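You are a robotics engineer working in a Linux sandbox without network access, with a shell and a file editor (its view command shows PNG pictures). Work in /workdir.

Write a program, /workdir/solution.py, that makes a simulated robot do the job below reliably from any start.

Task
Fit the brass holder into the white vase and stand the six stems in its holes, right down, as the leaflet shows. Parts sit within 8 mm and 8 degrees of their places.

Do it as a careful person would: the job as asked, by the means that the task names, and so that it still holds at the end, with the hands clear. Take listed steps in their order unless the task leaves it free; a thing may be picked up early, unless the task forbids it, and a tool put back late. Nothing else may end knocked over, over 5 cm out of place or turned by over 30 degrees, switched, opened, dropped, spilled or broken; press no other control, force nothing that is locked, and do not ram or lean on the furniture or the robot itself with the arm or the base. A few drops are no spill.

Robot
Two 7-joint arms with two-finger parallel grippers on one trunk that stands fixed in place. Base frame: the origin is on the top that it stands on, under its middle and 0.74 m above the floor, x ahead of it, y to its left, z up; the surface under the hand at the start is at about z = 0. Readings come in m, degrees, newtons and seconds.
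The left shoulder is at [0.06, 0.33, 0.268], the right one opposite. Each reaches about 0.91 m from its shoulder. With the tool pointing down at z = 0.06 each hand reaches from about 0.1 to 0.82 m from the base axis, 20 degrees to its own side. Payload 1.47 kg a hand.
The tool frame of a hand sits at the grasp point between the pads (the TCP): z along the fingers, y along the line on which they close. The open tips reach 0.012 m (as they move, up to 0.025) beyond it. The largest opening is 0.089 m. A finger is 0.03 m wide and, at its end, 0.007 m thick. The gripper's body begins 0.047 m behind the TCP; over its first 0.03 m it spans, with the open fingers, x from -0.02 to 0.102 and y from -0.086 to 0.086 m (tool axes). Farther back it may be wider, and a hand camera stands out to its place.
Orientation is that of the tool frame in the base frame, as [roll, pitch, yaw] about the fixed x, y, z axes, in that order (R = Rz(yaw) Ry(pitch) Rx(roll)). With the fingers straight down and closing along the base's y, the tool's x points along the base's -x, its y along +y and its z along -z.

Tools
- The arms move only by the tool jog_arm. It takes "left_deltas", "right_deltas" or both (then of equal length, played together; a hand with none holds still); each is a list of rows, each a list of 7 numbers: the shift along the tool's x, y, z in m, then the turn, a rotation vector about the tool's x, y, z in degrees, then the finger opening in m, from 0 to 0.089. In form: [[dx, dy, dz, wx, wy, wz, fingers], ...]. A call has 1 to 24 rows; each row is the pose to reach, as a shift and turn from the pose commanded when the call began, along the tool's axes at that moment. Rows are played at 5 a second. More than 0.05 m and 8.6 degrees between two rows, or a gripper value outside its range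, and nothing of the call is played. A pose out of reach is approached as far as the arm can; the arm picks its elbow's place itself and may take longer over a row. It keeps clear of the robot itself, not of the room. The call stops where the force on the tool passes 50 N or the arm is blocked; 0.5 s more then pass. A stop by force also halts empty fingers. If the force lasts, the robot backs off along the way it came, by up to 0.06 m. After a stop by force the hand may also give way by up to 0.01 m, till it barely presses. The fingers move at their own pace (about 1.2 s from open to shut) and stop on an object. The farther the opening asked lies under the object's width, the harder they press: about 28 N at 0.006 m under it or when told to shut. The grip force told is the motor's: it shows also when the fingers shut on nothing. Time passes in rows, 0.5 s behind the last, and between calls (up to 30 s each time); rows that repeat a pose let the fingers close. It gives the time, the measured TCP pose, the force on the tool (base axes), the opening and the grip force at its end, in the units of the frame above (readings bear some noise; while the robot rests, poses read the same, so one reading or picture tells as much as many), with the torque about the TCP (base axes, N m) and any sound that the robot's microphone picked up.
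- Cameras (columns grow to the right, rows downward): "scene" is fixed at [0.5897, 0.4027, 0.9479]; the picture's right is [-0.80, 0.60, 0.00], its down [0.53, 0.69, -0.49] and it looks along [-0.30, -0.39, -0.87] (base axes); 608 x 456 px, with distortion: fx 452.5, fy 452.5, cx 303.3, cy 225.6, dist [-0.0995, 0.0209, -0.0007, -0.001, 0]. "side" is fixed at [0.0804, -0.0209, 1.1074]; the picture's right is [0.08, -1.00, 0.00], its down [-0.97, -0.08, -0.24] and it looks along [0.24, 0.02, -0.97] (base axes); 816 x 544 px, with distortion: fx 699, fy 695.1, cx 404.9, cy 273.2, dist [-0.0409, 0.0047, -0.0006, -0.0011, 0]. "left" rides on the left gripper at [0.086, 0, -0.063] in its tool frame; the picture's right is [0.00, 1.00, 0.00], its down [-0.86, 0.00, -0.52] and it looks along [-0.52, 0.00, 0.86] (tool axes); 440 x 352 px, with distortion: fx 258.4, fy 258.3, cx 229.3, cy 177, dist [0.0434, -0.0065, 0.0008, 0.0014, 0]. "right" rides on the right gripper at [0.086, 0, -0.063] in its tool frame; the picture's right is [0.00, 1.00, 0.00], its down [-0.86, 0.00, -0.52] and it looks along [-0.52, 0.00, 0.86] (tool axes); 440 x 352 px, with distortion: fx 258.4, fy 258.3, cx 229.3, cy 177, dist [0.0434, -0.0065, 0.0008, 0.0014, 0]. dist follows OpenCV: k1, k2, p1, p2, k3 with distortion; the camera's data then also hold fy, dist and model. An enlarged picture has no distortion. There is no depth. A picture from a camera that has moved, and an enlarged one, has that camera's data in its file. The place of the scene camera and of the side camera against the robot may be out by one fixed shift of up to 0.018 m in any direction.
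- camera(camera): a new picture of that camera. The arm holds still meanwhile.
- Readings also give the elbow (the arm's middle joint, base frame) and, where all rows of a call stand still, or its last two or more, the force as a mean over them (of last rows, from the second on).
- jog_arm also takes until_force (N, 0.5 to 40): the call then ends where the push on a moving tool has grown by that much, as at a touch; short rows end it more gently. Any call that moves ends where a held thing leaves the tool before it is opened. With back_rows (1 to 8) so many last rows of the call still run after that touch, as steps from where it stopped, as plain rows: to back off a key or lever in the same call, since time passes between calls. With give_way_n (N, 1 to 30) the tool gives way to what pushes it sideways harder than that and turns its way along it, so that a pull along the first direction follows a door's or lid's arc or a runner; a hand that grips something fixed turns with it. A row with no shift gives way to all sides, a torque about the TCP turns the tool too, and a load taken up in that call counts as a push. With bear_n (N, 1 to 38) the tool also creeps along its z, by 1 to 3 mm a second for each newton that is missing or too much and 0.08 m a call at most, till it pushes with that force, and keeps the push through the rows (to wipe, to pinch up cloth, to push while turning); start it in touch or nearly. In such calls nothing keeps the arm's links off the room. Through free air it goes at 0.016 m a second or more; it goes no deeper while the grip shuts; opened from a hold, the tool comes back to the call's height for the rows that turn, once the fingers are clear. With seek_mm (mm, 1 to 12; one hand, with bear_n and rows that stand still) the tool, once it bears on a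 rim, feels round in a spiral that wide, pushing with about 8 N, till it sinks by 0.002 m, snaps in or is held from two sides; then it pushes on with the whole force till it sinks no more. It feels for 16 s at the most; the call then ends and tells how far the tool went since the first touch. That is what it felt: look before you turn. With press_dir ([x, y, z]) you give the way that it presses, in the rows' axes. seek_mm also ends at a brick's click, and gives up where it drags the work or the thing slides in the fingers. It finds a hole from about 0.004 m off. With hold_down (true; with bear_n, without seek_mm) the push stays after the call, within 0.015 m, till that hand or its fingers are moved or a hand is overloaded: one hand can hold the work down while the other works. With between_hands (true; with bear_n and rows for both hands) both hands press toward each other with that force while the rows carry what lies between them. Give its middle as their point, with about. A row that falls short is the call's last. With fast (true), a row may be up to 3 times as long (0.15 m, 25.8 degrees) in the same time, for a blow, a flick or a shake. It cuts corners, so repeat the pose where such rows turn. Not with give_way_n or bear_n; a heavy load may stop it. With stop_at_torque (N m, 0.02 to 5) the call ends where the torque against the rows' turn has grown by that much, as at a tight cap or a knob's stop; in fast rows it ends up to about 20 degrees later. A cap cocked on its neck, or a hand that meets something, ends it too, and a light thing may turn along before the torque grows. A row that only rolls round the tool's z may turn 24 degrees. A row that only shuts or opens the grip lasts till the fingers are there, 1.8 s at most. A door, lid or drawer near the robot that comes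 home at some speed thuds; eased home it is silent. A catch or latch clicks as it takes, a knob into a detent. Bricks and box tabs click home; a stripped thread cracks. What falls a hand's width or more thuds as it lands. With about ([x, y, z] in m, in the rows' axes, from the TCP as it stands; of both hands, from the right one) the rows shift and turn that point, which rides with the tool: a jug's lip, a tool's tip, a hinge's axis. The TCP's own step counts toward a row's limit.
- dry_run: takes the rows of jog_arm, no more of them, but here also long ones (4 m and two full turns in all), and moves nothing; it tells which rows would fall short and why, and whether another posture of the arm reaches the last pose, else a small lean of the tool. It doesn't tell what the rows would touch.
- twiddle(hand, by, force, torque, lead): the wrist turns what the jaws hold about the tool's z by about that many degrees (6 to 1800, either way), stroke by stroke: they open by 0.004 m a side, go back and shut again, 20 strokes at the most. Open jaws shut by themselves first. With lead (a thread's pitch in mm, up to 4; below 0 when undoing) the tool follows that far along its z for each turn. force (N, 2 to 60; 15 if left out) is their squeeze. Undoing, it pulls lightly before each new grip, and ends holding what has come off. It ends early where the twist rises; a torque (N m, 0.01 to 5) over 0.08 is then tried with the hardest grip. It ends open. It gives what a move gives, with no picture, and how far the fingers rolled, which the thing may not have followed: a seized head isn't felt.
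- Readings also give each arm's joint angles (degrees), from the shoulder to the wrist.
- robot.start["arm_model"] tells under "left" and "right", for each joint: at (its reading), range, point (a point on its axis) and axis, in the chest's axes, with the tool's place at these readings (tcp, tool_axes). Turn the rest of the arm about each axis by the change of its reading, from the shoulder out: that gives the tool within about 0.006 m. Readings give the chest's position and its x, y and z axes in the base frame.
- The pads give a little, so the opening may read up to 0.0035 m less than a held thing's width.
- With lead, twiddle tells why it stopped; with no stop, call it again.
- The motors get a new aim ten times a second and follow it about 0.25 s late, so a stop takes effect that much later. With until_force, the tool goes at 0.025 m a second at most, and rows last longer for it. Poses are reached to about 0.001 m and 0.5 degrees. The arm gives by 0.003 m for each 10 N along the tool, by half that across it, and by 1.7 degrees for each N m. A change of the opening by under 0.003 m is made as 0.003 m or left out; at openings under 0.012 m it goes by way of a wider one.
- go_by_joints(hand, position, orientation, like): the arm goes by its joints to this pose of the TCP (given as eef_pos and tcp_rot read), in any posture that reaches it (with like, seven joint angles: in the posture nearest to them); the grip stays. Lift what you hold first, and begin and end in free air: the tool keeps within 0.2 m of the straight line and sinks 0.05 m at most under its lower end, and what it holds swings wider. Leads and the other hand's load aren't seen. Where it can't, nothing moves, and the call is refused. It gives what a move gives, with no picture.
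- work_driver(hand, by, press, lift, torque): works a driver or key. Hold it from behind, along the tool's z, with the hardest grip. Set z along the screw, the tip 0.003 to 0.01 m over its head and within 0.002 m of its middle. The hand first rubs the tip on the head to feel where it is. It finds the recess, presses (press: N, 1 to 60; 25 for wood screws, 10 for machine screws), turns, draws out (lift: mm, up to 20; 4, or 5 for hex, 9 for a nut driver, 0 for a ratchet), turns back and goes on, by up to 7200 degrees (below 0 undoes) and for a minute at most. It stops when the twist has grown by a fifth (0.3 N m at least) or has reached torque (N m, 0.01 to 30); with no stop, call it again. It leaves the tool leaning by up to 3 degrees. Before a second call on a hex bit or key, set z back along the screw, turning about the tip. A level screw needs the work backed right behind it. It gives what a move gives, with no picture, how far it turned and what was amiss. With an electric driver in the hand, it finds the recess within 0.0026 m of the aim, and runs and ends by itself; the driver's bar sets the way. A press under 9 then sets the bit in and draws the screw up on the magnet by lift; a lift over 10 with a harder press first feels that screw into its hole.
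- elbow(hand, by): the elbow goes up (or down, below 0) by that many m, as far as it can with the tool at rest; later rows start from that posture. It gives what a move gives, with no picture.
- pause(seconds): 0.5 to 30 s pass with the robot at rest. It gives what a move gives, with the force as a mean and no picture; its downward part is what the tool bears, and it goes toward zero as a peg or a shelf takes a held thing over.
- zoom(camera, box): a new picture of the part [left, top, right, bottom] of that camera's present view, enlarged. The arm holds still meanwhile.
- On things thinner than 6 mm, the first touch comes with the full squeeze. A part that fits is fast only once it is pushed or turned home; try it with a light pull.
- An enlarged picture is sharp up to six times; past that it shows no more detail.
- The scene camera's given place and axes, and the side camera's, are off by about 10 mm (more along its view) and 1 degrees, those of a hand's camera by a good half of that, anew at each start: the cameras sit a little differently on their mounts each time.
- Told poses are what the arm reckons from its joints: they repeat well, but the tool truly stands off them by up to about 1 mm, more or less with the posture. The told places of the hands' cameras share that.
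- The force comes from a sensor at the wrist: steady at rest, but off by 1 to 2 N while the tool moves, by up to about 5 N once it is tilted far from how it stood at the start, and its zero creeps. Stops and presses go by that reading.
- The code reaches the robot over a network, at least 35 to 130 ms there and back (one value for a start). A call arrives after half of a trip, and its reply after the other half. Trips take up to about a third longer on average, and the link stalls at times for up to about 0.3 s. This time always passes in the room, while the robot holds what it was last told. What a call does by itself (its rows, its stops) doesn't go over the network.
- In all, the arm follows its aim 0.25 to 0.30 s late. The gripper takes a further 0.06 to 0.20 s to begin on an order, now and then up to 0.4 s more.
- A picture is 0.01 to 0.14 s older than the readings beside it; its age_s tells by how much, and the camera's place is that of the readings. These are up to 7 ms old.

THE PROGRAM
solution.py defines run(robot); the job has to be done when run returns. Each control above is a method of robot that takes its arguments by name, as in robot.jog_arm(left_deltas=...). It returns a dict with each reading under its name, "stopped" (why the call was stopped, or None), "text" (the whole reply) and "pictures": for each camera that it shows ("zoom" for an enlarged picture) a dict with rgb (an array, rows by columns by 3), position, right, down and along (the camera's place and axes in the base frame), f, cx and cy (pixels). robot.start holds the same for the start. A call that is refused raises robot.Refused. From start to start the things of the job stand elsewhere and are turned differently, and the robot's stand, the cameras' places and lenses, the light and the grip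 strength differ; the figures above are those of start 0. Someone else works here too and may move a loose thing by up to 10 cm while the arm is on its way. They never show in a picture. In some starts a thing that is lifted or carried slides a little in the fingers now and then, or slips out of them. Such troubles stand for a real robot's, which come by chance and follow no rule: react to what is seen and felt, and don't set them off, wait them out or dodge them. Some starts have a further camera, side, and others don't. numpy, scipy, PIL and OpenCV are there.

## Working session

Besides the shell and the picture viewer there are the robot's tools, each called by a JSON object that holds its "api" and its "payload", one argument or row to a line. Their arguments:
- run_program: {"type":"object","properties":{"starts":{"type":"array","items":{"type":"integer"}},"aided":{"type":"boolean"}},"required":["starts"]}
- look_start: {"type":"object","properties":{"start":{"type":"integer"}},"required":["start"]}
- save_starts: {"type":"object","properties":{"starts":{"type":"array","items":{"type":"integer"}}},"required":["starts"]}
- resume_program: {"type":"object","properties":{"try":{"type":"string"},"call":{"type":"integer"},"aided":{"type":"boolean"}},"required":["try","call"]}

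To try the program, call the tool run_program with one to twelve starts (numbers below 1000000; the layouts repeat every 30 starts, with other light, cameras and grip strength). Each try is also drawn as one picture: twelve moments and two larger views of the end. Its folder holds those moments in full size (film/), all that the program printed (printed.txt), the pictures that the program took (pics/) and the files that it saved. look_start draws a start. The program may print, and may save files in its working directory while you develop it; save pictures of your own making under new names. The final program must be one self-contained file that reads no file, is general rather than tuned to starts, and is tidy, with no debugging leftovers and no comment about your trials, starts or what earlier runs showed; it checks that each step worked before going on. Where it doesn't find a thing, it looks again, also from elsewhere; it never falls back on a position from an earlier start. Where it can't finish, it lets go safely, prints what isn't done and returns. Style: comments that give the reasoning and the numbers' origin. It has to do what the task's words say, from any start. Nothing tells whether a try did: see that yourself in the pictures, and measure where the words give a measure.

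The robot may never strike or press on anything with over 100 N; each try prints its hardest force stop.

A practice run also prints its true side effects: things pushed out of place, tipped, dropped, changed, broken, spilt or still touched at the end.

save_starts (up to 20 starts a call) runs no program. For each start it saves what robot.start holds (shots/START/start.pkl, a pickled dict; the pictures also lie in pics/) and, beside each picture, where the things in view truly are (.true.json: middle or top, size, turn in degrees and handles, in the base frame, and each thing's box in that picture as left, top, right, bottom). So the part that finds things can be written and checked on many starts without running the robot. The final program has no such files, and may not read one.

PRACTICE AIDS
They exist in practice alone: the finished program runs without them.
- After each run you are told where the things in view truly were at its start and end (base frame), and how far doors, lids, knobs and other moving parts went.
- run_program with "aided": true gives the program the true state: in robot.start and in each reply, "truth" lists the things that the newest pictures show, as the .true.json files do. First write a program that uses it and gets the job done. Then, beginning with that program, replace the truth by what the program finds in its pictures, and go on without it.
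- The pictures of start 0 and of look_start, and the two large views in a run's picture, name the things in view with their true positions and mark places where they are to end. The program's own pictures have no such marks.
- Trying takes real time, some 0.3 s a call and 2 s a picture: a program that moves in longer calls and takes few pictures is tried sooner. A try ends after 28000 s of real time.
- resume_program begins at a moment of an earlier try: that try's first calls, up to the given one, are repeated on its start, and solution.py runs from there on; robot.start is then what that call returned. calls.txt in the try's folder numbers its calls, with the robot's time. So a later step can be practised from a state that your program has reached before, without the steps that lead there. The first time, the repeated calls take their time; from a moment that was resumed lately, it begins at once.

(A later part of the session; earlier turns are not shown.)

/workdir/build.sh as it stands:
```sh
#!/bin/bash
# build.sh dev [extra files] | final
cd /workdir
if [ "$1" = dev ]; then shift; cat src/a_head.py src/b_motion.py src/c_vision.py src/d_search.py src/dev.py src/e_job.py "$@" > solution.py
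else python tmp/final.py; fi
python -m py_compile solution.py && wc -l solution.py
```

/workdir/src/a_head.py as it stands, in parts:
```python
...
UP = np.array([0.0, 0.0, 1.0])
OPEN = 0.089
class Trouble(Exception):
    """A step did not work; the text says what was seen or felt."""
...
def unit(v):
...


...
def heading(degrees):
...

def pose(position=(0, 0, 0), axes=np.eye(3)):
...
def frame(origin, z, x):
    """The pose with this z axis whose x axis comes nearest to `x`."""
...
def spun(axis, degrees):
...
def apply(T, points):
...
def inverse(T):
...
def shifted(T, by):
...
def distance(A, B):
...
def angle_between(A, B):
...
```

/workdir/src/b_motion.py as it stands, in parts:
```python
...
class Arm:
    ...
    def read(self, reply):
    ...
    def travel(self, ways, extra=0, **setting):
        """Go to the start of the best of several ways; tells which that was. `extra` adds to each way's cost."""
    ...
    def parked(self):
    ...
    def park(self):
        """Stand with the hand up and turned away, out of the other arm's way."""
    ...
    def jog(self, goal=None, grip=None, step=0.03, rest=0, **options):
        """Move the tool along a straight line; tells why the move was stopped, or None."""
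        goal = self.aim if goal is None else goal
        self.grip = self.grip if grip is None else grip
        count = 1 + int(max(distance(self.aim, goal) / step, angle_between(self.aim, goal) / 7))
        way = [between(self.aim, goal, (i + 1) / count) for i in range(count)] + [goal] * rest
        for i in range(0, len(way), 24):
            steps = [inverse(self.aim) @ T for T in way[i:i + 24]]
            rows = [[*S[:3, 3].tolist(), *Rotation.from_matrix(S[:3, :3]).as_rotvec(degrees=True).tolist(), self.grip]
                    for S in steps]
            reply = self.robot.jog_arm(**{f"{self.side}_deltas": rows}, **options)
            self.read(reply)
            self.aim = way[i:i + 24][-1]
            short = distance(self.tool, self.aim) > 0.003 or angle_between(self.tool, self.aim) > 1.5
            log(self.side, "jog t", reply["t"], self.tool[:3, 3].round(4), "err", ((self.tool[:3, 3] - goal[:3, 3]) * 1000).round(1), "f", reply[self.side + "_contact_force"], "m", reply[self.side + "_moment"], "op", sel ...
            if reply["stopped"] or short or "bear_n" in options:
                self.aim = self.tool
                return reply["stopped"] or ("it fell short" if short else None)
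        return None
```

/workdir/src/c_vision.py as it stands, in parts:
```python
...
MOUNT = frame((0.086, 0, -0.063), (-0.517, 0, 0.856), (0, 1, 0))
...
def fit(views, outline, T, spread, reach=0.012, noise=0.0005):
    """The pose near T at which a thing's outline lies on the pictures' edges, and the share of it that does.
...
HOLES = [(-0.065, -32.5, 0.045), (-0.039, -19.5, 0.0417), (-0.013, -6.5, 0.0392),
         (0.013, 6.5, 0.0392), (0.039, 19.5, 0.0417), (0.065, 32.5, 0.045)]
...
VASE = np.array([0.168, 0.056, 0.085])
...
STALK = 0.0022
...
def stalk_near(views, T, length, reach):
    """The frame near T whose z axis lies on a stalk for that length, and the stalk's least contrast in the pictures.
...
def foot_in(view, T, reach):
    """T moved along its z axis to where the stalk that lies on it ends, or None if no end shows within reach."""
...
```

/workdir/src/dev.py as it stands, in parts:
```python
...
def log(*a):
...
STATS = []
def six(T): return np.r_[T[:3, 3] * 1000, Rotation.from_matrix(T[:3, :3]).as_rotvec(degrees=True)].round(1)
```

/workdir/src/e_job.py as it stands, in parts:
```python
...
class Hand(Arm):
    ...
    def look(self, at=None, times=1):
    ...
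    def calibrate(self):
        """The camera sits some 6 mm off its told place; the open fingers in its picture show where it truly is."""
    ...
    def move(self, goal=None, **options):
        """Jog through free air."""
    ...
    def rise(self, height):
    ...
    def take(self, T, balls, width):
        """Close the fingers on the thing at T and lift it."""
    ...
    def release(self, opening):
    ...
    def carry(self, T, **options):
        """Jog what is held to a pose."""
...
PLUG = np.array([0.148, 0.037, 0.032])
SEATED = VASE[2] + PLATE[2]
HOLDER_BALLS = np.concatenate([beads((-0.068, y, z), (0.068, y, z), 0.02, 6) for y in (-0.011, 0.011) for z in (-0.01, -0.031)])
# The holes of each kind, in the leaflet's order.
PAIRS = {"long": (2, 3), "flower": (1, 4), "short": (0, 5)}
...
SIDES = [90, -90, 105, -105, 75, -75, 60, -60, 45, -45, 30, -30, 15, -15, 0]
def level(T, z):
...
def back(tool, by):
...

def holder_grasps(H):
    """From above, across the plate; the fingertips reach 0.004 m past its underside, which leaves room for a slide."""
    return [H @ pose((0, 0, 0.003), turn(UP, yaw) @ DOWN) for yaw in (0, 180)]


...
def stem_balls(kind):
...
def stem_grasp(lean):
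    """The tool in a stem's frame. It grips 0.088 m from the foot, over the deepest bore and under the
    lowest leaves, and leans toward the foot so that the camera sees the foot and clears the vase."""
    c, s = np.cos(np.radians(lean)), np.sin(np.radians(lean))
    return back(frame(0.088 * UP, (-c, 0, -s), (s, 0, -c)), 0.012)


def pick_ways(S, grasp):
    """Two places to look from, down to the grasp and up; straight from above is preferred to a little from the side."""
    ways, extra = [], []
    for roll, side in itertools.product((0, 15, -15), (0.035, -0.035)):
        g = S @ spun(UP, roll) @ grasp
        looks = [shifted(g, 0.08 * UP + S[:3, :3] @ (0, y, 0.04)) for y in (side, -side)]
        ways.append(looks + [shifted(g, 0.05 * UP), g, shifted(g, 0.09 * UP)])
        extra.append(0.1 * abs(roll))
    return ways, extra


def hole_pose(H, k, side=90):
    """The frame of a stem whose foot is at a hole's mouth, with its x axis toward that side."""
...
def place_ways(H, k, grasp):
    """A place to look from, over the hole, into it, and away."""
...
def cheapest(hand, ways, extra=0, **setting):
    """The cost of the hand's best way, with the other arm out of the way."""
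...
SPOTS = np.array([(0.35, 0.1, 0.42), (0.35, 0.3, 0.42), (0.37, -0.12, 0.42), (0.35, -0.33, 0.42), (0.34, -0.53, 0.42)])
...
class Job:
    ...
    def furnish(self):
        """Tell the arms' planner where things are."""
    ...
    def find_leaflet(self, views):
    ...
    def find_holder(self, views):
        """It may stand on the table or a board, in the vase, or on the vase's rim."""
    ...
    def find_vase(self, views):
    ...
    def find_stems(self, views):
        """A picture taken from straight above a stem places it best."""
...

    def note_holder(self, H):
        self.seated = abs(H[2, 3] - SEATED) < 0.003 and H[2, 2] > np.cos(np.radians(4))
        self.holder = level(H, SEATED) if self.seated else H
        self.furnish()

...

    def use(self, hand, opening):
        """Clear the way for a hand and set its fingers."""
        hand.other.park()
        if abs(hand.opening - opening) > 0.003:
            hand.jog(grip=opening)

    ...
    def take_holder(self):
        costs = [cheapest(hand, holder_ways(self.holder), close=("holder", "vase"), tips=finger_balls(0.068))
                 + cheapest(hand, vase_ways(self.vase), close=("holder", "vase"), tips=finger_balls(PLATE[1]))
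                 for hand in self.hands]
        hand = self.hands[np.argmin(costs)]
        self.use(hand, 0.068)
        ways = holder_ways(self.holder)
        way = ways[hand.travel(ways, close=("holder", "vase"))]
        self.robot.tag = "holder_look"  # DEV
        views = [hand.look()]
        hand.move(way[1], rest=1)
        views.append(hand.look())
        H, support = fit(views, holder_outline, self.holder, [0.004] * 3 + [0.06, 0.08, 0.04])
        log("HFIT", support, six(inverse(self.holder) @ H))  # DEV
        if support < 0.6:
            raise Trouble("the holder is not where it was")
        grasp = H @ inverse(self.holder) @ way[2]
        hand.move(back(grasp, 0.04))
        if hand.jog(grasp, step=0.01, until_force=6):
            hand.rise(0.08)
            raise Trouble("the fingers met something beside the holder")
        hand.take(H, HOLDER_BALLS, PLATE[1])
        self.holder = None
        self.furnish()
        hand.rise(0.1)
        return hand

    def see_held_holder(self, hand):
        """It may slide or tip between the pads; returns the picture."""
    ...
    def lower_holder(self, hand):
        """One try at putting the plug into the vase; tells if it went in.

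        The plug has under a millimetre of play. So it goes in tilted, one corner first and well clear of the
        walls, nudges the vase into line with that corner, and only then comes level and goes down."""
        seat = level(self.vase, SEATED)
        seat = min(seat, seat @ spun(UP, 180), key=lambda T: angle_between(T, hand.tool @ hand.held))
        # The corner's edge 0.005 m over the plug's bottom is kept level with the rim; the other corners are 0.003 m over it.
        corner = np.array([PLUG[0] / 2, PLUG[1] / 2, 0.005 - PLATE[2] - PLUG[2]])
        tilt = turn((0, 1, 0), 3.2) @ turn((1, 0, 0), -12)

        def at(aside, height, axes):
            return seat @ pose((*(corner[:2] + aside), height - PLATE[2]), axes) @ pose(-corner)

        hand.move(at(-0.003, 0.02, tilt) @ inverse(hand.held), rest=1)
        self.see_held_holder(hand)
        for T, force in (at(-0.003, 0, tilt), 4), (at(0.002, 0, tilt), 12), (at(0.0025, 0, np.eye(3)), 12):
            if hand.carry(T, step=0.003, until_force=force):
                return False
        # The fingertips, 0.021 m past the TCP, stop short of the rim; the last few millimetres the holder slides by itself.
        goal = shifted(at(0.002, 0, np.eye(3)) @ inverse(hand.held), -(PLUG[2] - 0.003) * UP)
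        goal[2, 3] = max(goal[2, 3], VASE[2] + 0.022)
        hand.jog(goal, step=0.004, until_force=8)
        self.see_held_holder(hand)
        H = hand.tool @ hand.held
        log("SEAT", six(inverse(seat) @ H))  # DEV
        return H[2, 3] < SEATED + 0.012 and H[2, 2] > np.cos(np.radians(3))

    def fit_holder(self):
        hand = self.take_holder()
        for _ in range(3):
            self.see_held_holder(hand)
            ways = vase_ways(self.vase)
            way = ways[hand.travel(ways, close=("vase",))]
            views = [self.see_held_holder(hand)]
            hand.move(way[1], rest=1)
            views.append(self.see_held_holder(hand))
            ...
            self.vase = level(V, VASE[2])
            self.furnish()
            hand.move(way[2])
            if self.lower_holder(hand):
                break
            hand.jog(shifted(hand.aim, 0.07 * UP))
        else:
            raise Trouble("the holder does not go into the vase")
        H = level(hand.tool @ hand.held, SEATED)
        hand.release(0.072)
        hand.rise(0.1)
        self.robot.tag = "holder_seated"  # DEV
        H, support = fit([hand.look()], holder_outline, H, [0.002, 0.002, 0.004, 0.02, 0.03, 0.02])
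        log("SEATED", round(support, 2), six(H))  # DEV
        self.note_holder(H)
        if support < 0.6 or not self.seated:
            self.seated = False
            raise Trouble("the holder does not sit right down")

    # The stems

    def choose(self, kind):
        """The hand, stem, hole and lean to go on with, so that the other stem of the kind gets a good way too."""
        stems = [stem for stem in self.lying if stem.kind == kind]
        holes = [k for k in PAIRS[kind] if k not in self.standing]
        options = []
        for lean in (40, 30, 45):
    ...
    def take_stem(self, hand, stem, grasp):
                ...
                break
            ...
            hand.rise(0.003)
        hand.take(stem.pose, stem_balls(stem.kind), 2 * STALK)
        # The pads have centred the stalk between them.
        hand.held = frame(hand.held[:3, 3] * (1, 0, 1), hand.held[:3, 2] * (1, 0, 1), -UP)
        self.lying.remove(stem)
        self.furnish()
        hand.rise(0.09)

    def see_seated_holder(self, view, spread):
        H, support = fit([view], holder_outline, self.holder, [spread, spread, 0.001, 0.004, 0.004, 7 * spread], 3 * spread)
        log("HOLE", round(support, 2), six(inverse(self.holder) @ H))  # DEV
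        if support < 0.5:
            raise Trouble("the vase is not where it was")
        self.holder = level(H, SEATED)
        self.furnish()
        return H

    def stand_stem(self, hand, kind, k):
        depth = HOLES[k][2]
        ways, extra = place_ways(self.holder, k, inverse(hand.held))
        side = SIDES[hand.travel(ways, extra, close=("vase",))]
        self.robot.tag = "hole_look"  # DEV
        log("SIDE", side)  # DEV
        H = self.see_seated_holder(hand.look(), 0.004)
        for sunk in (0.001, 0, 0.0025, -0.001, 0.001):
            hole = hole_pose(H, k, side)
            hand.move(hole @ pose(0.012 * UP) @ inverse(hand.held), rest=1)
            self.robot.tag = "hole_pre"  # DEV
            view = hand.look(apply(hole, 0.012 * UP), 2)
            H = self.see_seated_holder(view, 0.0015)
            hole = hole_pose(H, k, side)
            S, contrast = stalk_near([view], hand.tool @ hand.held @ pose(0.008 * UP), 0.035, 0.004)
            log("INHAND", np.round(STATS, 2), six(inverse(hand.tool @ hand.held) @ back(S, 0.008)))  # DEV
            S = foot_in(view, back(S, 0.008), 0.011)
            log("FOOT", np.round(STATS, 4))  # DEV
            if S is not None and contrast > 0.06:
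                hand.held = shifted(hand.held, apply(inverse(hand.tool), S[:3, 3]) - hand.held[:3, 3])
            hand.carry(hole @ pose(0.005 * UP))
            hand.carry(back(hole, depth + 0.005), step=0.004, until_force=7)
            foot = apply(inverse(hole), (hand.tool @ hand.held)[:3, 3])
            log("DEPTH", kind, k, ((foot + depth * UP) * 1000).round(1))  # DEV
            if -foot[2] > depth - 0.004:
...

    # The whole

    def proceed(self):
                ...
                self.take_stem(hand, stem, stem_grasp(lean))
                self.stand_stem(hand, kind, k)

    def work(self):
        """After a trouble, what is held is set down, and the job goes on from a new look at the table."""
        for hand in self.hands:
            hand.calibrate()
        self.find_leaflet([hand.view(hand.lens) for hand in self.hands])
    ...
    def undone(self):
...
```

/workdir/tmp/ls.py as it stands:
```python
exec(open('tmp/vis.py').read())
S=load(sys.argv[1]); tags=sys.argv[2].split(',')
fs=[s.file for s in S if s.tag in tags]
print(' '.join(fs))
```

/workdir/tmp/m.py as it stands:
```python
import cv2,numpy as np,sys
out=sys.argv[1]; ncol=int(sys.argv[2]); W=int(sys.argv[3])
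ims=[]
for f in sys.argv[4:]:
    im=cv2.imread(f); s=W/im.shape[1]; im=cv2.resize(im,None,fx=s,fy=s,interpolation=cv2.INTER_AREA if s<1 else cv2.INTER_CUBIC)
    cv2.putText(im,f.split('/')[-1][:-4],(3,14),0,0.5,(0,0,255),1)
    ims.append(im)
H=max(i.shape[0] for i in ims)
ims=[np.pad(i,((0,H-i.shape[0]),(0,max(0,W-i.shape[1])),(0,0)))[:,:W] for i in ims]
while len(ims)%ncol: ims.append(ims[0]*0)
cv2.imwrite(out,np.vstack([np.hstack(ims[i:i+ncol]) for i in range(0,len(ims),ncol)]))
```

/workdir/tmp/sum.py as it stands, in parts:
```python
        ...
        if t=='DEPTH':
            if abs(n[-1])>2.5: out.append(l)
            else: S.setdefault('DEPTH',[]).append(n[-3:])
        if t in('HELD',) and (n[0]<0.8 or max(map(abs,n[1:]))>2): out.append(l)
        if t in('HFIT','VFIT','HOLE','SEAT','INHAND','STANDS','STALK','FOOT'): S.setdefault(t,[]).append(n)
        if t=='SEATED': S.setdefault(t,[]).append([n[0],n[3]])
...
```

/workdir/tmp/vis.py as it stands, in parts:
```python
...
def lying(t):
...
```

View /workdir/tmp/o.png

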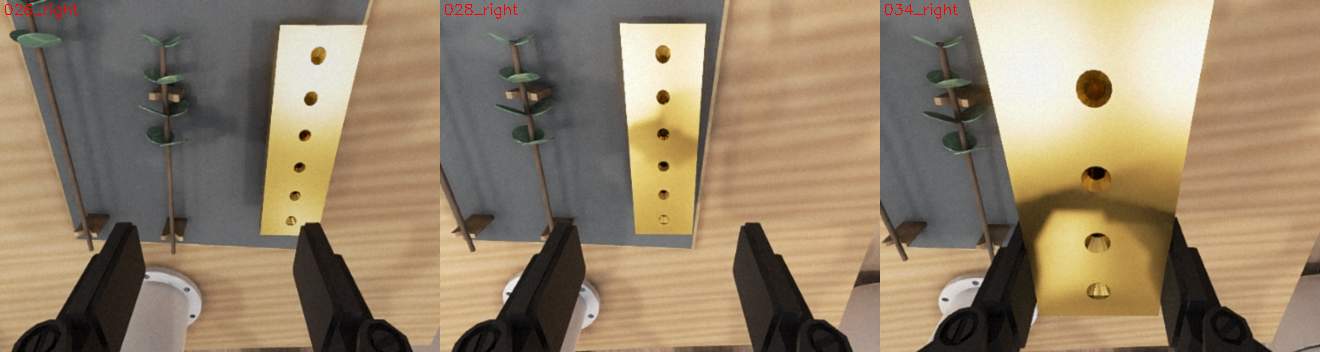

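```bash
cd /workdir && cp -r src src_bak1 && grep -h "^HOLE" runs/015_start1{00,02,03,04,05,06,08,09,10,11}/log.txt runs/014*/log.txt | awk '{print $2}' | sort -n | head -8 | tr '\n' ' '; echo; grep -h "^VFIT" runs/015*/log.txt | awk '{print $2}' | sort -n | tr '\n' ' '; echo; grep -h "^STANDS" runs/015*/log.txt | awk '{print $2}' | sort | head -4 | tr '\n' ' '; echo; sed -n '/^VFIT/,/^SEATED/p' runs/015_start105/log.txt | cut -c1-150;  sed -n '/^VFIT/,/^SEATED/p' runs/015_start110/log.txt | cut -c1-150
```

```text
0.82 0.82 0.82 0.85 0.86 0.87 0.88 0.88 
0.83 0.83 0.85 0.9 0.91 0.94 1.0 1.0 1.0 1.0 1.0 1.0 1.0 
[0.14] [0.23] [0.24] [0.24] 
VFIT 0.85 [ 0.4 -1.7 -1.  -0.  -0.2 -0.1]
right jog t 44.3 [ 0.3687 -0.0997  0.1515] err [-0.6  0.3 -0.5] f [0.3, 0.0, -1.3] m [0.0, 0.04, 0.01] op 0.052 None
right jog t 45.5 [ 0.3778 -0.0968  0.1561] err [ 0.4  0.  -0. ] f [-0.1, -0.1, -1.0] m [0.02, -0.04, 0.0] op 0.052 None
HELD 1.0 [ 0.   0.  -0.   0.2 -0.   0. ]
right jog t 47.6 [ 0.3773 -0.097   0.1363] err [-0.1 -0.2  0.2] f [0.0, -0.1, -1.1] m [0.02, -0.01, 0.0] op 0.052 None
right jog t 48.8 [ 0.3822 -0.1009  0.1363] err [-0.8  0.3  0.2] f [-2.2, 0.8, 0.1] m [-0.01, 0.06, -0.13] op 0.052 None
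right jog t 50.2 [ 0.3726 -0.0996  0.1293] err [-1.1  0.5  0.1] f [-2.9, 2.2, -0.1] m [0.04, 0.13, -0.04] op 0.052 None
right jog t 52.0 [ 0.3722 -0.0998  0.1078] err [-0.9 -0.2  0.8] f [-3.7, 1.3, 0.9] m [0.06, 0.12, -0.05] op 0.052 None
HELD 0.99 [-0.1 -0.   0.1  0.  -0.  -0. ]
SEAT [ 2.   1.   5.7 -0.2 -0.1 -0. ]
right jog t 54.3 [ 0.3721 -0.0998  0.1075] err [-1.  -0.2  0.5] f [0.0, -0.3, 0.3] m [0.04, -0.01, 0.0] op 0.072 None
right jog t 55.7 [ 0.373  -0.1     0.2067] err [-0.1 -0.4 -0.3] f [0.1, -0.3, 0.1] m [0.04, 0.01, 0.0] op 0.072 None
SEATED 0.95 [371.1 -99.7  98.5  -0.1   0.8 -82.9]
VFIT 1.0 [-0.6 -2.8 -0.3 -0.   0.2 -0.2]
right jog t 90.3 [ 0.3929 -0.1637  0.1521] err [0.2 0.1 0.1] f [0.3, 0.1, -1.4] m [-0.02, 0.04, 0.0] op 0.052 None
right jog t 91.6 [ 0.4    -0.1583  0.1566] err [-0.1 -0.3  0. ] f [0.0, 0.0, -1.2] m [0.0, -0.02, 0.01] op 0.052 None
HELD 0.97 [ 0.   0.   0.  -0.1  0.1  0. ]
right jog t 93.9 [ 0.4002 -0.1581  0.1366] err [ 0.1 -0.1  0.1] f [0.3, 0.7, -0.9] m [-0.09, 0.01, 0.02] op 0.052 None
right jog t 95.2 [ 0.4052 -0.1576  0.1368] err [-2.   0.5  0.3] f [-5.4, 1.7, 2.3] m [-0.09, 0.09, -0.15] op 0.052 None
right jog t 96.8 [ 0.3967 -0.163   0.1287] err [-2.4 -0.1 -0.9] f [-4.7, 1.6, -0.8] m [0.06, 0.15, -0.01] op 0.052 None
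right jog t 98.6 [ 0.3976 -0.1631  0.1081] err [-0.8 -0.2  1.1] f [-3.8, -0.7, 2.4] m [-0.06, 0.15, -0.02] op 0.052 None
HELD 0.98 [-0.1  0.  -0.1  0.1 -0.1 -0.1]
SEAT [ 1.5  1.3  5.4 -0.2 -0.1  0. ]
right jog t 100.6 [ 0.3976 -0.1631  0.1081] err [-0.8 -0.2  1.1] f [0.1, 0.2, 0.3] m [-0.02, 0.01, 0.0] op 0.072 None
right jog t 102.1 [ 0.3978 -0.1633  0.2072] err [-0.6 -0.4  0.2] f [0.0, 0.0, 0.1] m [0.0, -0.01, -0.01] op 0.072 None
SEATED 0.95 [ 397.4 -163.    98.6   -0.2   -0.4  -45.1]
```

```bash
cd /workdir && python - <<'E'
import re
p='src/e_job.py'; s=open(p).read()
def sub(a,b,cnt=1):
    global s
    assert s.count(a)>=1,a
    s=s.replace(a,b,cnt)
def block(start,end,new):
    global s
    i=s.index(start); j=s.index(end,i); s=s[:i]+new+s[j:]

block("    def note_holder(self, H):","    def use(self, hand, opening):",'''    def note_holder(self, H, slack):
        """Its two ends look alike; the holes keep their numbers if the end nearer to the former one is taken."""
        if self.holder is not None:
            H = facing(H, self.holder)
        self.seated = abs(H[2, 3] - SEATED) < slack and H[2, 2] > np.cos(np.radians(5))
        self.holder = level(H, SEATED) if self.seated else H
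        self.furnish()

    def look_down(self, spots):
        for spot in spots:
            hand = self.left if spot[1] > 0 else self.right
            yaws = np.array([0, 25, -25, 60, -60])
            try:
                self.use(hand, OPEN)
                hand.travel([[frame(spot, -UP, heading(90 + yaw)) @ inverse(MOUNT)] for yaw in yaws], 0.025 * abs(yaws))
            except Trouble:
                continue
            if not hand.calibrated:
                hand.calibrate()
            self.robot.tag = "survey"  # DEV
            yield hand.look()

    def survey(self):
        """Look down on the table from several places, and from more of them while something is missing."""
        views = []
        for shift in ((0, 0, 0), (0.08, 0.09, 0.02), (-0.06, -0.09, 0.04)):
            views += self.look_down(SPOTS + shift)
            self.find_leaflet(views)
            holder, vase = self.find_holder(views), self.find_vase(views)
            if holder is not None:
                # A holder that stands higher than the vase's rim hides the vase.
                self.vase = vase if vase is not None else level(holder, VASE[2]) if holder[2, 3] > VASE[2] else None
                self.note_holder(holder, 0.01)
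                if self.seated:
                    self.inspect()
            self.lying = self.find_stems(views)
            self.furnish()
            log("SURVEY", None if holder is None else six(holder), None if vase is None else six(vase), [(s.kind, six(s.pose)[:3]) for s in self.lying])  # DEV
            if holder is not None and self.vase is not None and len(self.lying) + len(self.standing) == 6:
                break
        if self.holder is None or self.vase is None:
            raise Trouble("the holder or the vase was not found")

    def stands(self, view, k):
        """Whether a stalk rises from the hole; its first 0.025 m show against the plate."""
        contrast = stalk_near([view], hole_pose(self.holder, k) @ pose(0.003 * UP), 0.022, 0.004)[1]
        log("STANDS", k, np.round(contrast, 2))  # DEV
        return contrast > 0.08

    def inspect(self):
        """Look at the holder from its side: is it right down in the vase, and in which holes do stalks stand?"""
        ways = [[level(self.holder, SEATED) @ spun(UP, yaw) @ frame((0.17, 0, 0.2), (-0.17, 0, -0.19), (0, -1, 0)) @ inverse(MOUNT)]
                for yaw in (90, -90, 70, -70, 110, -110)]
        hand = min(self.hands, key=lambda hand: cheapest(hand, ways) + 2 * (not hand.other.parked()))
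        hand.other.park()
        hand.travel(ways)
        self.robot.tag = "inspect"  # DEV
        view = hand.look(self.holder[:3, 3], 2)
        H, support = fit([view], holder_outline, self.holder, [0.004, 0.004, 0.004, 0.02, 0.03, 0.03])
        log("INSPECT", hand.side, round(support, 2), six(inverse(self.holder) @ H), six(H))  # DEV
        if support < 0.7:
            raise Trouble("the holder is not where it was")
        self.note_holder(H, 0.004)
        self.standing = {k: kind for kind, holes in PAIRS.items() for k in holes if self.stands(view, k)}
        self.furnish()

''')
sub('''def holder_grasps(H):''','''def facing(T, like):
    """Of the two ways round for the holder or the vase, the one nearer to another pose."""
    return min(T, T @ spun(UP, 180), key=lambda way: angle_between(way, like))


def holder_grasps(H):''')
sub('''        if support < 0.6:
            raise Trouble("the holder is not where it was")
        grasp = H @ inverse(self.holder) @ way[2]
        hand.move(back(grasp, 0.04))
        if hand.jog(grasp, step=0.01, until_force=6):
            hand.rise(0.08)
            raise Trouble("the fingers met something beside the holder")
        hand.take''','''        if support < 0.7:
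            raise Trouble("the holder is not where it was")
        grasp = H @ inverse(self.holder) @ way[2]
        hand.move(back(grasp, 0.04))
        met = hand.jog(grasp, step=0.01, until_force=6)
        # Someone may have moved it since the look.
        self.robot.tag = "holder_last"  # DEV
        H, support = fit([hand.look()], holder_outline, H, [0.003] * 3 + [0.02] * 3)
        log("LAST", round(support, 2), six(inverse(grasp) @ H @ inverse(inverse(way[2]) @ self.holder)))  # DEV
        if met or support < 0.8:
            hand.rise(0.08)
            raise Trouble("the holder is not between the fingers")
        hand.take''')
sub('''        if support < 0.6:
            hand.jog()
            raise Trouble("the holder does not show''','''        if support < 0.8:
            hand.jog()
            raise Trouble("the holder does not show''')
sub('''        seat = level(self.vase, SEATED)
        seat = min(seat, seat @ spun(UP, 180), key=lambda T: angle_between(T, hand.tool @ hand.held))
''','''        seat = facing(level(self.vase, SEATED), hand.tool @ hand.held)
''')
block("        # The fingertips, 0.021 m past the TCP, stop short","    def fit_holder(self):",'''        # The fingertips meet the rim a few millimetres before the plate does. With no touch, no vase is there.
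        touched = hand.carry(at(0.002, -PLUG[2], np.eye(3)), step=0.004, until_force=8)
        self.see_held_holder(hand)
        H = hand.tool @ hand.held
        log("SEAT", six(inverse(seat) @ H))  # DEV
        return touched and H[2, 3] < SEATED + 0.012 and H[2, 2] > np.cos(np.radians(3))

''')
sub('''            if support < 0.6:
                raise Trouble("the vase is not where it was")
            self.vase = level(V''','''            if support < 0.7:
                raise Trouble("the vase is not where it was")
            self.vase = level(V''')
block("        H = level(hand.tool @ hand.held, SEATED)\n        hand.release(0.072)","    # The stems",'''        self.holder = level(hand.tool @ hand.held, SEATED)
        hand.rise(0.0015)
        hand.release(0.072)
        hand.rise(0.1)
        self.inspect()
        if not self.seated:
            raise Trouble("the holder does not sit right down")

''')
block("        hand.take(stem.pose, stem_balls(stem.kind), 2 * STALK)","    # The whole",'''        hand.take(stem.pose, stem_balls(stem.kind), 2 * STALK)
        # The pads have centred the stalk between them.
        hand.held = frame(hand.held[:3, 3] * (1, 0, 1), hand.held[:3, 2] * (1, 0, 1), -UP)
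        self.lying.remove(stem)
        self.furnish()
        hand.rise(0.09)
        self.robot.tag = "stem_held"  # DEV
        if not self.see_foot(hand, hand.look((hand.tool @ hand.held)[:3, 3], 2)):
            raise Trouble(f"the {stem.kind} stem's foot is not where it should be in the hand")

    def see_foot(self, hand, view):
        """The stem may slide between the pads. Notes where its foot is now, and tells if that showed."""
        S, contrast = stalk_near([view], hand.tool @ hand.held @ pose(0.012 * UP), 0.03, 0.004)
        log("INHAND", np.round(STATS, 2), six(inverse(hand.tool @ hand.held) @ back(S, 0.012)))  # DEV
        S = foot_in(view, back(S, 0.012), 0.014)
        log("FOOT", np.round(STATS, 4))  # DEV
        if S is None or contrast < 0.06:
            return False
        hand.held = pose(apply(inverse(hand.tool), S[:3, 3]), hand.held[:3, :3])
        return True

    def see_seated_holder(self, view, spread):
        H, support = fit([view], holder_outline, self.holder, [spread, spread, 0.001, 0.004, 0.004, 7 * spread], 3 * spread)
        log("HOLE", round(support, 2), six(inverse(self.holder) @ H))  # DEV
        if support < 0.7:
            raise Trouble("the vase is not where it was")
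        self.holder = level(H, SEATED)
        self.furnish()
        return H

    def push_stem(self, hand, k, side):
        """Look at the foot and its hole in one picture, and push; tells how deep the foot was when it met something."""
        over = hole_pose(self.holder, k, side) @ pose(0.012 * UP)
        hand.move(over @ inverse(hand.held), rest=1)
        self.robot.tag = "hole_pre"  # DEV
        view = hand.look(over[:3, 3], 2)
        hole = hole_pose(self.see_seated_holder(view, 0.0015), k, side)
        self.see_foot(hand, view)
        hand.carry(hole @ pose(0.005 * UP))
        hand.carry(back(hole, HOLES[k][2] + 0.007), step=0.004, until_force=7)
        foot = apply(inverse(hole), (hand.tool @ hand.held)[:3, 3])
        log("DEPTH", k, ((foot + HOLES[k][2] * UP) * 1000).round(1))  # DEV
        return -foot[2]

    def stand_stem(self, hand, kind, k):
        """The hand's camera lies in the plane between the pads, so it cannot tell how a stem has
        slid or tipped in that plane: only on which line of sight the foot is. Touch tells the rest."""
        ways, extra = place_ways(self.holder, k, inverse(hand.held))
        side = SIDES[hand.travel(ways, extra, close=("vase",))]
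        self.robot.tag = "hole_look"  # DEV
        log("SIDE", side)  # DEV
        self.see_seated_holder(hand.look(), 0.004)
        # After a miss the foot may have been on the plate or a little way down the countersink.
        sinkings, tippings = itertools.cycle((0.001, 0, 0.0025)), itertools.cycle((3, -6, 9, -6))
        for _ in range(7):
            depth = self.push_stem(hand, k, side)
            if abs(depth - HOLES[k][2]) < 0.0045:
                break
            eye, foot = (hand.tool @ hand.mount)[:3, 3], (hand.tool @ hand.held)[:3, 3]
            hand.jog(shifted(hand.aim, (0.012 + depth) * hole_pose(self.holder, k)[:3, 2]))
            if 0.015 < depth < HOLES[k][2]:
                # It binds in the bore, which takes about 3 degrees of slant: try other slants.
                hand.held = hand.held @ spun((0, 1, 0), next(tippings))
            else:
                # The foot is where its line of sight meets the plate, and the stem has tipped about the pads.
                along = np.clip((SEATED - next(sinkings) - foot[2]) / min(unit(foot - eye)[2], -0.2), -0.012, 0.012)
                foot = hand.held[:3, 3] + along * unit(hand.held[:3, 3] - hand.mount[:3, 3])
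                hand.held = frame(foot, apply(hand.held, GRIPPED * UP) - foot, -UP)
        else:
            hand.jog(back(hand.aim, 0.05))
            raise Trouble(f"the {kind} stem does not go down into its hole")
        hand.release(0.02)
        self.standing[k] = kind
        self.furnish()
        hand.move(back(hand.aim, 0.06))
        self.robot.tag = "hole_out"  # DEV
        if not self.stands(hand.look(hole_pose(self.holder, k)[:3, 3], 2), k):
            raise Trouble(f"the {kind} stem did not stay in its hole")

''')
sub('''                self.stand_stem(hand, kind, k)

''','''                self.stand_stem(hand, kind, k)
        self.inspect()
        if self.undone():
            raise Trouble("the last look shows that " + " and ".join(self.undone()))

''')
sub('''# The holes of each kind''','''# A stem is gripped this far from its foot: over the deepest bore and under the lowest leaves.
GRIPPED = 0.088
# The holes of each kind''')
block('''    """The tool in a stem's frame. It grips''','''def pick_ways''','''    """The tool in a stem's frame. It leans toward the foot, so that the camera sees the foot and clears the vase."""
    c, s = np.cos(np.radians(lean)), np.sin(np.radians(lean))
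    return back(frame(GRIPPED * UP, (-c, 0, -s), (s, 0, -c)), 0.012)


''')
open(p,'w').write(s)
p='src/b_motion.py'; s=open(p).read()
sub("distance(self.tool, self.aim) > 0.003 or angle_between(self.tool, self.aim) > 1.5","distance(self.tool, self.aim) > 0.008 or angle_between(self.tool, self.aim) > 3")
sub('''if reply["stopped"] or short or "bear_n" in options:''','''if reply["stopped"] or short:''')
open(p,'w').write(s)
E
python - <<'E'
exec(open('/workdir/src/a_head.py').read()); exec(open('/workdir/src/c_vision.py').read())
np.set_printoptions(suppress=True,precision=3)
T=frame((0.17, 0, 0.2), (-0.17, 0, -0.19), (0, -1, 0)) @ inverse(MOUNT); print(T)
c,s=np.cos(np.radians(40)),np.sin(np.radians(40))
G=frame(0.088*UP,(-c,0,-s),(s,0,-c))@pose((0,0,-0.012)); held=inverse(G); print(held)
h2=held@spun((0,1,0),3); print(apply(held,0.088*UP),apply(h2,0.088*UP))
E
```

```text
[[ 0.983  0.    -0.185  0.074]
 [ 0.    -1.     0.     0.   ]
 [-0.185  0.    -0.983  0.154]
 [ 0.     0.     0.     1.   ]]
[[ 0.643  0.    -0.766  0.067]
 [ 0.    -1.     0.     0.   ]
 [-0.766  0.    -0.643  0.069]
 [ 0.     0.     0.     1.   ]]
[0.    0.    0.012] [0.003 0.    0.009]
```

```bash
cd /workdir && sed -i 's/itertools.cycle((3, -6, 9, -6))/itertools.cycle((-3, 6, -9, 6))/; s/frame((0.17, 0, 0.2), (-0.17, 0, -0.19), (0, -1, 0))/frame((0.2, 0, 0.19), (-0.2, 0, -0.18), (0, -1, 0))/; s/pose(0.003 \* UP), 0.022, 0.004)/pose(0.003 * UP), 0.02, 0.004)/; s/its first 0.025 m show/its first 0.02 m show/' src/e_job.py && python - <<'E'
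p='/workdir/tmp/sum.py'; s=open(p).read()
s=s.replace("if t in('HFIT','VFIT','HOLE','SEAT','INHAND','STANDS','STALK','FOOT'): S.setdefault(t,[]).append(n)","""if t in('HFIT','VFIT','HOLE','SEAT','INHAND','STALK','FOOT','LAST'): S.setdefault(t,[]).append(n)
        if t=='STANDS': S.setdefault('STANDS+' if n[1]>0.08 else 'STANDS-',[]).append(n[1:])
        if t=='INSPECT': S.setdefault(t,[]).append(n[:7])""")
s=s.replace("if abs(n[-1])>2.5","if abs(n[-1])>3")
open(p,'w').write(s)
E
./build.sh dev
```

```text
1400 solution.py
```

{"api": "run_program", "payload": {
  "starts": [102,104,107],
  "aided": true
}}

```text
start 102: the program ran to its end; ended at 256 s after 195 calls; force stops 0; side effects: none; picture: runs/016_start102/film.png
truly, at the start (base frame, m): white vase middle [0.432, -0.052, 0.043], turned 154.0 degrees; brass stem holder middle [0.316, -0.478, 0.032], turned -74.0 degrees; yellow drumstick flower middle [0.297, 0.317, 0.036], turned -88.0 degrees; long eucalyptus sprig middle [0.331, 0.253, 0.036], turned -88.0 degrees; short eucalyptus sprig middle [0.302, 0.172, 0.036], turned -88.0 degrees; yellow drumstick flower middle [0.305, 0.107, 0.036], turned -88.0 degrees; long eucalyptus sprig middle [0.355, -0.272, 0.036], turned -108.0 degrees; short eucalyptus sprig middle [0.298, -0.343, 0.036], turned -108.0 degrees; vase leaflet middle [0.645, -0.091, 0.133], turned -89.0 degrees; vase parts board middle [0.333, 0.218, 0.02], turned -88.0 degrees; vase fittings board middle [0.325, -0.367, 0.02], turned -108.0 degrees
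truly, at the end (base frame, m): white vase middle [0.431, -0.052, 0.043], turned 154.0 degrees; brass stem holder middle [0.431, -0.052, 0.076], turned -26.0 degrees; yellow drumstick flower middle [0.485, -0.08, 0.156], turned 146.0 degrees; long eucalyptus sprig middle [0.404, -0.044, 0.193], turned 146.0 degrees; short eucalyptus sprig middle [0.344, -0.01, 0.147], turned 170.0 degrees; yellow drumstick flower middle [0.377, -0.023, 0.156], turned 155.0 degrees; long eucalyptus sprig middle [0.455, -0.065, 0.193], turned -15.0 degrees; short eucalyptus sprig middle [0.516, -0.095, 0.147], turned -30.0 degrees; vase fittings board middle [0.325, -0.367, 0.02], turned -108.0 degrees
The holder is in the vase and the six stems stand in it.

start 104: the program ran to its end; ended at 267 s after 203 calls; force stops 0; side effects: none; picture: runs/016_start104/film.png
truly, at the start (base frame, m): white vase middle [0.404, -0.081, 0.043], turned 166.0 degrees; brass stem holder middle [0.294, -0.503, 0.032], turned 175.0 degrees; yellow drumstick flower middle [0.322, 0.343, 0.036], turned -99.0 degrees; long eucalyptus sprig middle [0.344, 0.274, 0.036], turned -99.0 degrees; short eucalyptus sprig middle [0.299, 0.2, 0.036], turned -99.0 degrees; yellow drumstick flower middle [0.29, 0.136, 0.036], turned -99.0 degrees; long eucalyptus sprig middle [0.32, -0.313, 0.036], turned -97.0 degrees; short eucalyptus sprig middle [0.277, -0.393, 0.036], turned -97.0 degrees; vase parts board middle [0.339, 0.239, 0.02], turned -99.0 degrees; vase leaflet middle [0.65, -0.064, 0.133], turned -89.0 degrees; vase fittings board middle [0.308, -0.412, 0.02], turned -97.0 degrees
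truly, at the end (base frame, m): white vase middle [0.403, -0.081, 0.043], turned 166.0 degrees; brass stem holder middle [0.403, -0.081, 0.076], turned 166.0 degrees; yellow drumstick flower middle [0.343, -0.069, 0.156], turned 162.0 degrees; long eucalyptus sprig middle [0.377, -0.072, 0.193], turned 166.0 degrees; short eucalyptus sprig middle [0.31, -0.058, 0.147], turned 171.0 degrees; yellow drumstick flower middle [0.462, -0.094, 0.156], turned 134.0 degrees; long eucalyptus sprig middle [0.43, -0.087, 0.193], turned 3.0 degrees; short eucalyptus sprig middle [0.496, -0.104, 0.147], turned 7.0 degrees; vase fittings board middle [0.308, -0.412, 0.02], turned -97.0 degrees
The holder is in the vase and the six stems stand in it.

start 107: the program ran to its end; ended at 276 s after 196 calls; force stops 0; side effects: none; picture: runs/016_start107/film.png
truly, at the start (base frame, m): white vase middle [0.348, -0.08, 0.043], turned -19.0 degrees; brass stem holder middle [0.337, -0.507, 0.032], turned 28.0 degrees; yellow drumstick flower middle [0.286, 0.27, 0.036], turned -73.0 degrees; long eucalyptus sprig middle [0.335, 0.218, 0.036], turned -73.0 degrees; short eucalyptus sprig middle [0.328, 0.132, 0.036], turned -73.0 degrees; yellow drumstick flower middle [0.347, 0.069, 0.036], turned -73.0 degrees; long eucalyptus sprig middle [0.364, -0.311, 0.036], turned -91.0 degrees; short eucalyptus sprig middle [0.331, -0.395, 0.036], turned -91.0 degrees; vase parts board middle [0.346, 0.184, 0.02], turned -73.0 degrees; vase leaflet middle [0.649, -0.093, 0.133], turned -90.0 degrees; vase fittings board middle [0.363, -0.411, 0.02], turned -91.0 degrees
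truly, at the end (base frame, m): white vase middle [0.349, -0.08, 0.043], turned -19.0 degrees; brass stem holder middle [0.349, -0.08, 0.076], turned -19.0 degrees; yellow drumstick flower middle [0.291, -0.061, 0.156], turned 147.0 degrees; long eucalyptus sprig middle [0.322, -0.074, 0.193], turned 163.0 degrees; short eucalyptus sprig middle [0.44, -0.111, 0.147], turned 163.0 degrees; yellow drumstick flower middle [0.407, -0.1, 0.156], turned 164.0 degrees; long eucalyptus sprig middle [0.376, -0.089, 0.193], turned 163.0 degrees; short eucalyptus sprig middle [0.258, -0.049, 0.147], turned 146.0 degrees; vase fittings board middle [0.363, -0.411, 0.02], turned -91.0 degrees
The holder is in the vase and the six stems stand in it.
```

```bash
cd /workdir; python tmp/sum.py '016_*'; grep -h "^FOOT\|^DEPTH" runs/016_start102/log.txt | tr '\n' ' '; grep -h "^HFIT\|^LAST\|^HELD\|^SEAT\|^SURVEY" runs/016_start104/log.txt | cut -c1-100; python tmp/m.py tmp/o.png 3 440 $(for r in 102 104 107; do python tmp/ls.py 016_start$r inspect; done)
```

```text
016_start102 surveys 1 | DEPTH 3 [-0.1 -0.5 -3.5] ; REFUSED ; REFUSED
016_start104 surveys 1 | REFUSED ; DEPTH 1 [-0.5  0.1 34. ]
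016_start107 surveys 1 | REFUSED
HFIT 3 min [ 0.88 -1.1  -1.4  -4.2  -0.4  -2.   -0.2 ] max [ 0.97  2.5   0.3  -0.4   1.1  -0.5  -0.  ] sd [0.04 1.51 0.73 1.77 0.61 0.71 0.09]
LAST 3 min [ 0.95 -1.    0.3  -0.2  -0.3  -0.2  -0.1 ] max [ 0.98 -0.4   0.9   0.7   0.2  -0.    0.1 ] sd [0.01 0.24 0.25 0.4  0.21 0.08 0.09]
VFIT 3 min [ 0.87 -1.3  -2.2  -0.2  -0.1  -0.1  -0.3 ] max [ 1.  -0.3 -1.2  0.1 -0.   0.1 -0.1] sd [0.05 0.42 0.45 0.12 0.05 0.09 0.08]
SEAT 3 min [ 0.1  0.5  5.2 -0.4  0.  -0.1] max [ 1.2  1.4  6.  -0.1  0.1  0. ] sd [0.45 0.37 0.34 0.12 0.05 0.05]
INSPECT 6 min [ 0.93  0.   -0.2  -1.   -0.2  -0.2  -0.1 ] max [ 1.   1.2  1.3 -0.5  0.1  0.   0.1] sd [0.03 0.4  0.5  0.2  0.12 0.06 0.07]
STANDS- 18 min [0.] max [0.01] sd [0.]
STALK 18 min [0.17] max [0.25] sd [0.02]
STEM 18 min [ 0.18 -1.4  -1.7  -2.6  34.6  -0.81] max [ 0.26  1.2   2.5   2.4  37.2   0.59] sd [0.02 0.79 1.03 1.23 0.79 0.37]
INHAND 37 min [ 0.12  0.   -0.3  -0.   -0.4   0.    0.  ] max [ 0.51  0.    0.4  -0.    0.6   0.    0.  ] sd [0.12 0.   0.13 0.   0.19 0.   0.  ]
FOOT 37 min [-0.01  0.76] max [0.01 0.96] sd [0.   0.05]
HOLE 37 min [ 0.87 -1.4  -2.   -0.9  -0.1  -0.2  -0.4 ] max [1.  0.5 1.1 0.7 0.1 0.2 0.7] sd [0.03 0.42 0.64 0.35 0.06 0.08 0.19]
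DEPTH 17 min [-0.9 -0.7 -2.5] max [0.4 1.  0.9] sd [0.36 0.4  0.89]
STANDS+ 36 min [0.25] max [0.63] sd [0.09]
FOOT [0.0005 0.9087] FOOT [-0.0015  0.9551] DEPTH 2 [-0.7  0.1 -2.5] FOOT [-0.0005  0.8943] FOOT [-0.0025  0.944 ] DEPTH 3 [-0.1 -0.5 -3.5] FOOT [-0.0002  0.7598] FOOT [0.     0.9182] DEPTH 4 [-0.3 -0.4  0.1] FOOT [0.     0.7881] FOOT [-0.0012  0.923 ] DEPTH 1 [ 0.  -0.2 -1.2] FOOT [-0.0007  0.9173] FOOT [0.0003 0.9611] DEPTH 5 [0.4 0.3 0.2] FOOT [0.0105 0.8256] FOOT [-0.0095  0.8976] DEPTH 0 [ 0.2 -0.1 -1.3] SURVEY [ 292.7 -502.1   58.3   -3.2   -1.3  175.3] [402.3 -80.5  85.    0.    0.  166. ] [('flower',
HFIT 0.883668903803132 [-1.1  0.3 -4.2  1.1 -2.  -0. ]
LAST 0.98 [-0.4  0.9 -0.2  0.2 -0.   0.1]
HELD 0.97 [-0.  -0.7  0.  -0.4 -0.1  0. ]
HELD 0.98 [ 0.1 -0.  -0.1  0.   0.  -0. ]
HELD 0.96 [-0.1 -0.   0.1  0.1 -0.   0. ]
HELD 0.98 [ 0.   0.  -0.1 -0.1  0.  -0. ]
HELD 0.98 [-0.  -0.   0.   0.   0.1 -0. ]
SEAT [ 0.6  1.4  5.4 -0.2  0.   0. ]
```

View /workdir/tmp/o.png

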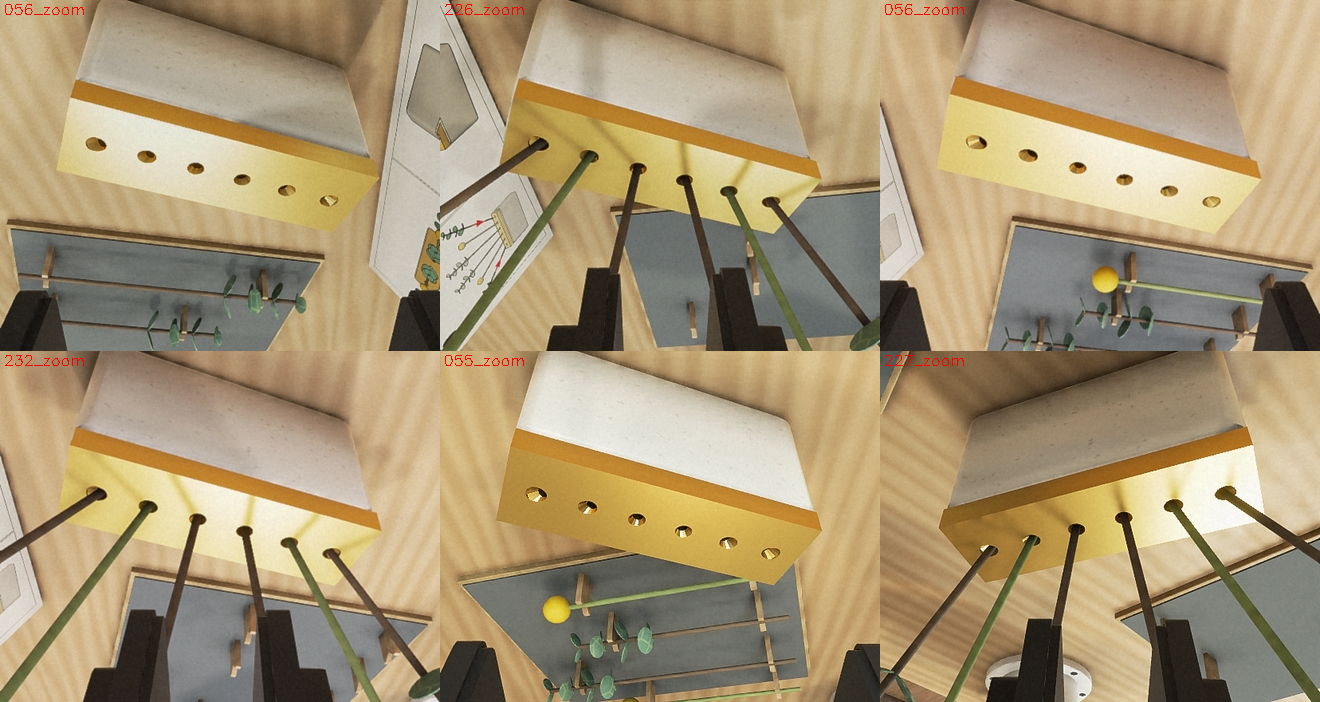

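```bash
cd /workdir && grep -B8 -A6 "DEPTH 1 \[-0.5  0.1 34" runs/016_start104/log.txt | cut -c1-150; grep -h "^STEM flower" runs/016_start104/log.txt | cut -c1-100; A=$(python tmp/ls.py 016_start102 stem_held | tr ' ' '\n' | tail -4); B=$(python tmp/ls.py 016_start104 stem_held,hole_pre | tr ' ' '\n' | sed -n '5,9p'); python tmp/m.py tmp/o.png 3 440 $A $B
```

```text
SIDE 75
HOLE 0.87 [-0.9 -0.6 -0.6 -0.1  0.1 -0.1]
left jog t 178.8 [ 0.4824 -0.0928  0.2048] err [ 0.  -0.3  0.1] f [-0.1, -0.1, 0.4] m [0.05, -0.04, 0.01] op 0.0043 None
HOLE 0.95 [-0.2 -0.1 -0.1 -0.  -0.  -0. ]
INHAND [0.28] [0. 0. 0. 0. 0. 0.]
FOOT [-0.0047  0.8732]
left jog t 179.7 [ 0.4814 -0.0924  0.2023] err [-0.5  0.  -0.2] f [-0.3, -0.4, 0.4] m [0.08, -0.06, 0.0] op 0.0043 None
left jog t 181.6 [ 0.4776 -0.0915  0.1906] err [13.1 -3.4 38.7] f [-0.2, -0.1, 1.2] m [0.06, 0.03, -0.01] op 0.0043 stopped in row 6 (left hand): the 
DEPTH 1 [-0.5  0.1 34. ]
left jog t 182.3 [ 0.4841 -0.0923  0.2085] err [ 0.1  0.8 -0.6] f [0.0, -0.5, 0.1] m [0.05, -0.01, -0.04] op 0.0043 None
left jog t 183.3 [ 0.4827 -0.0901  0.2017] err [0.1 0.4 0.1] f [0.0, 0.0, 0.6] m [0.07, -0.05, 0.0] op 0.0043 None
HOLE 0.97 [ 0.2  0.4 -0.2 -0.  -0.   0. ]
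INHAND [0.31] [ 0.   0.3  0.   0.6 -0.   0. ]
FOOT [0.     0.9031]
left jog t 184.2 [ 0.48   -0.0899  0.1944] err [-0.3  0.5 -0.3] f [-0.1, -0.2, 0.4] m [0.06, -0.05, 0.01] op 0.0043 None
STEM flower [0.24] [-0.3 -0.4  1.   0.4  0.3 -0. ] z 0.0357 pitch 0.31 [0.2206 0.3592 0.0357] [ 0.98
STEM flower [0.24] [-1.4 -1.6  0.7 -1.  -0.2 -0. ] z 0.0346 pitch -0.19 [0.1881 0.1523 0.0346] [ 0.9
```

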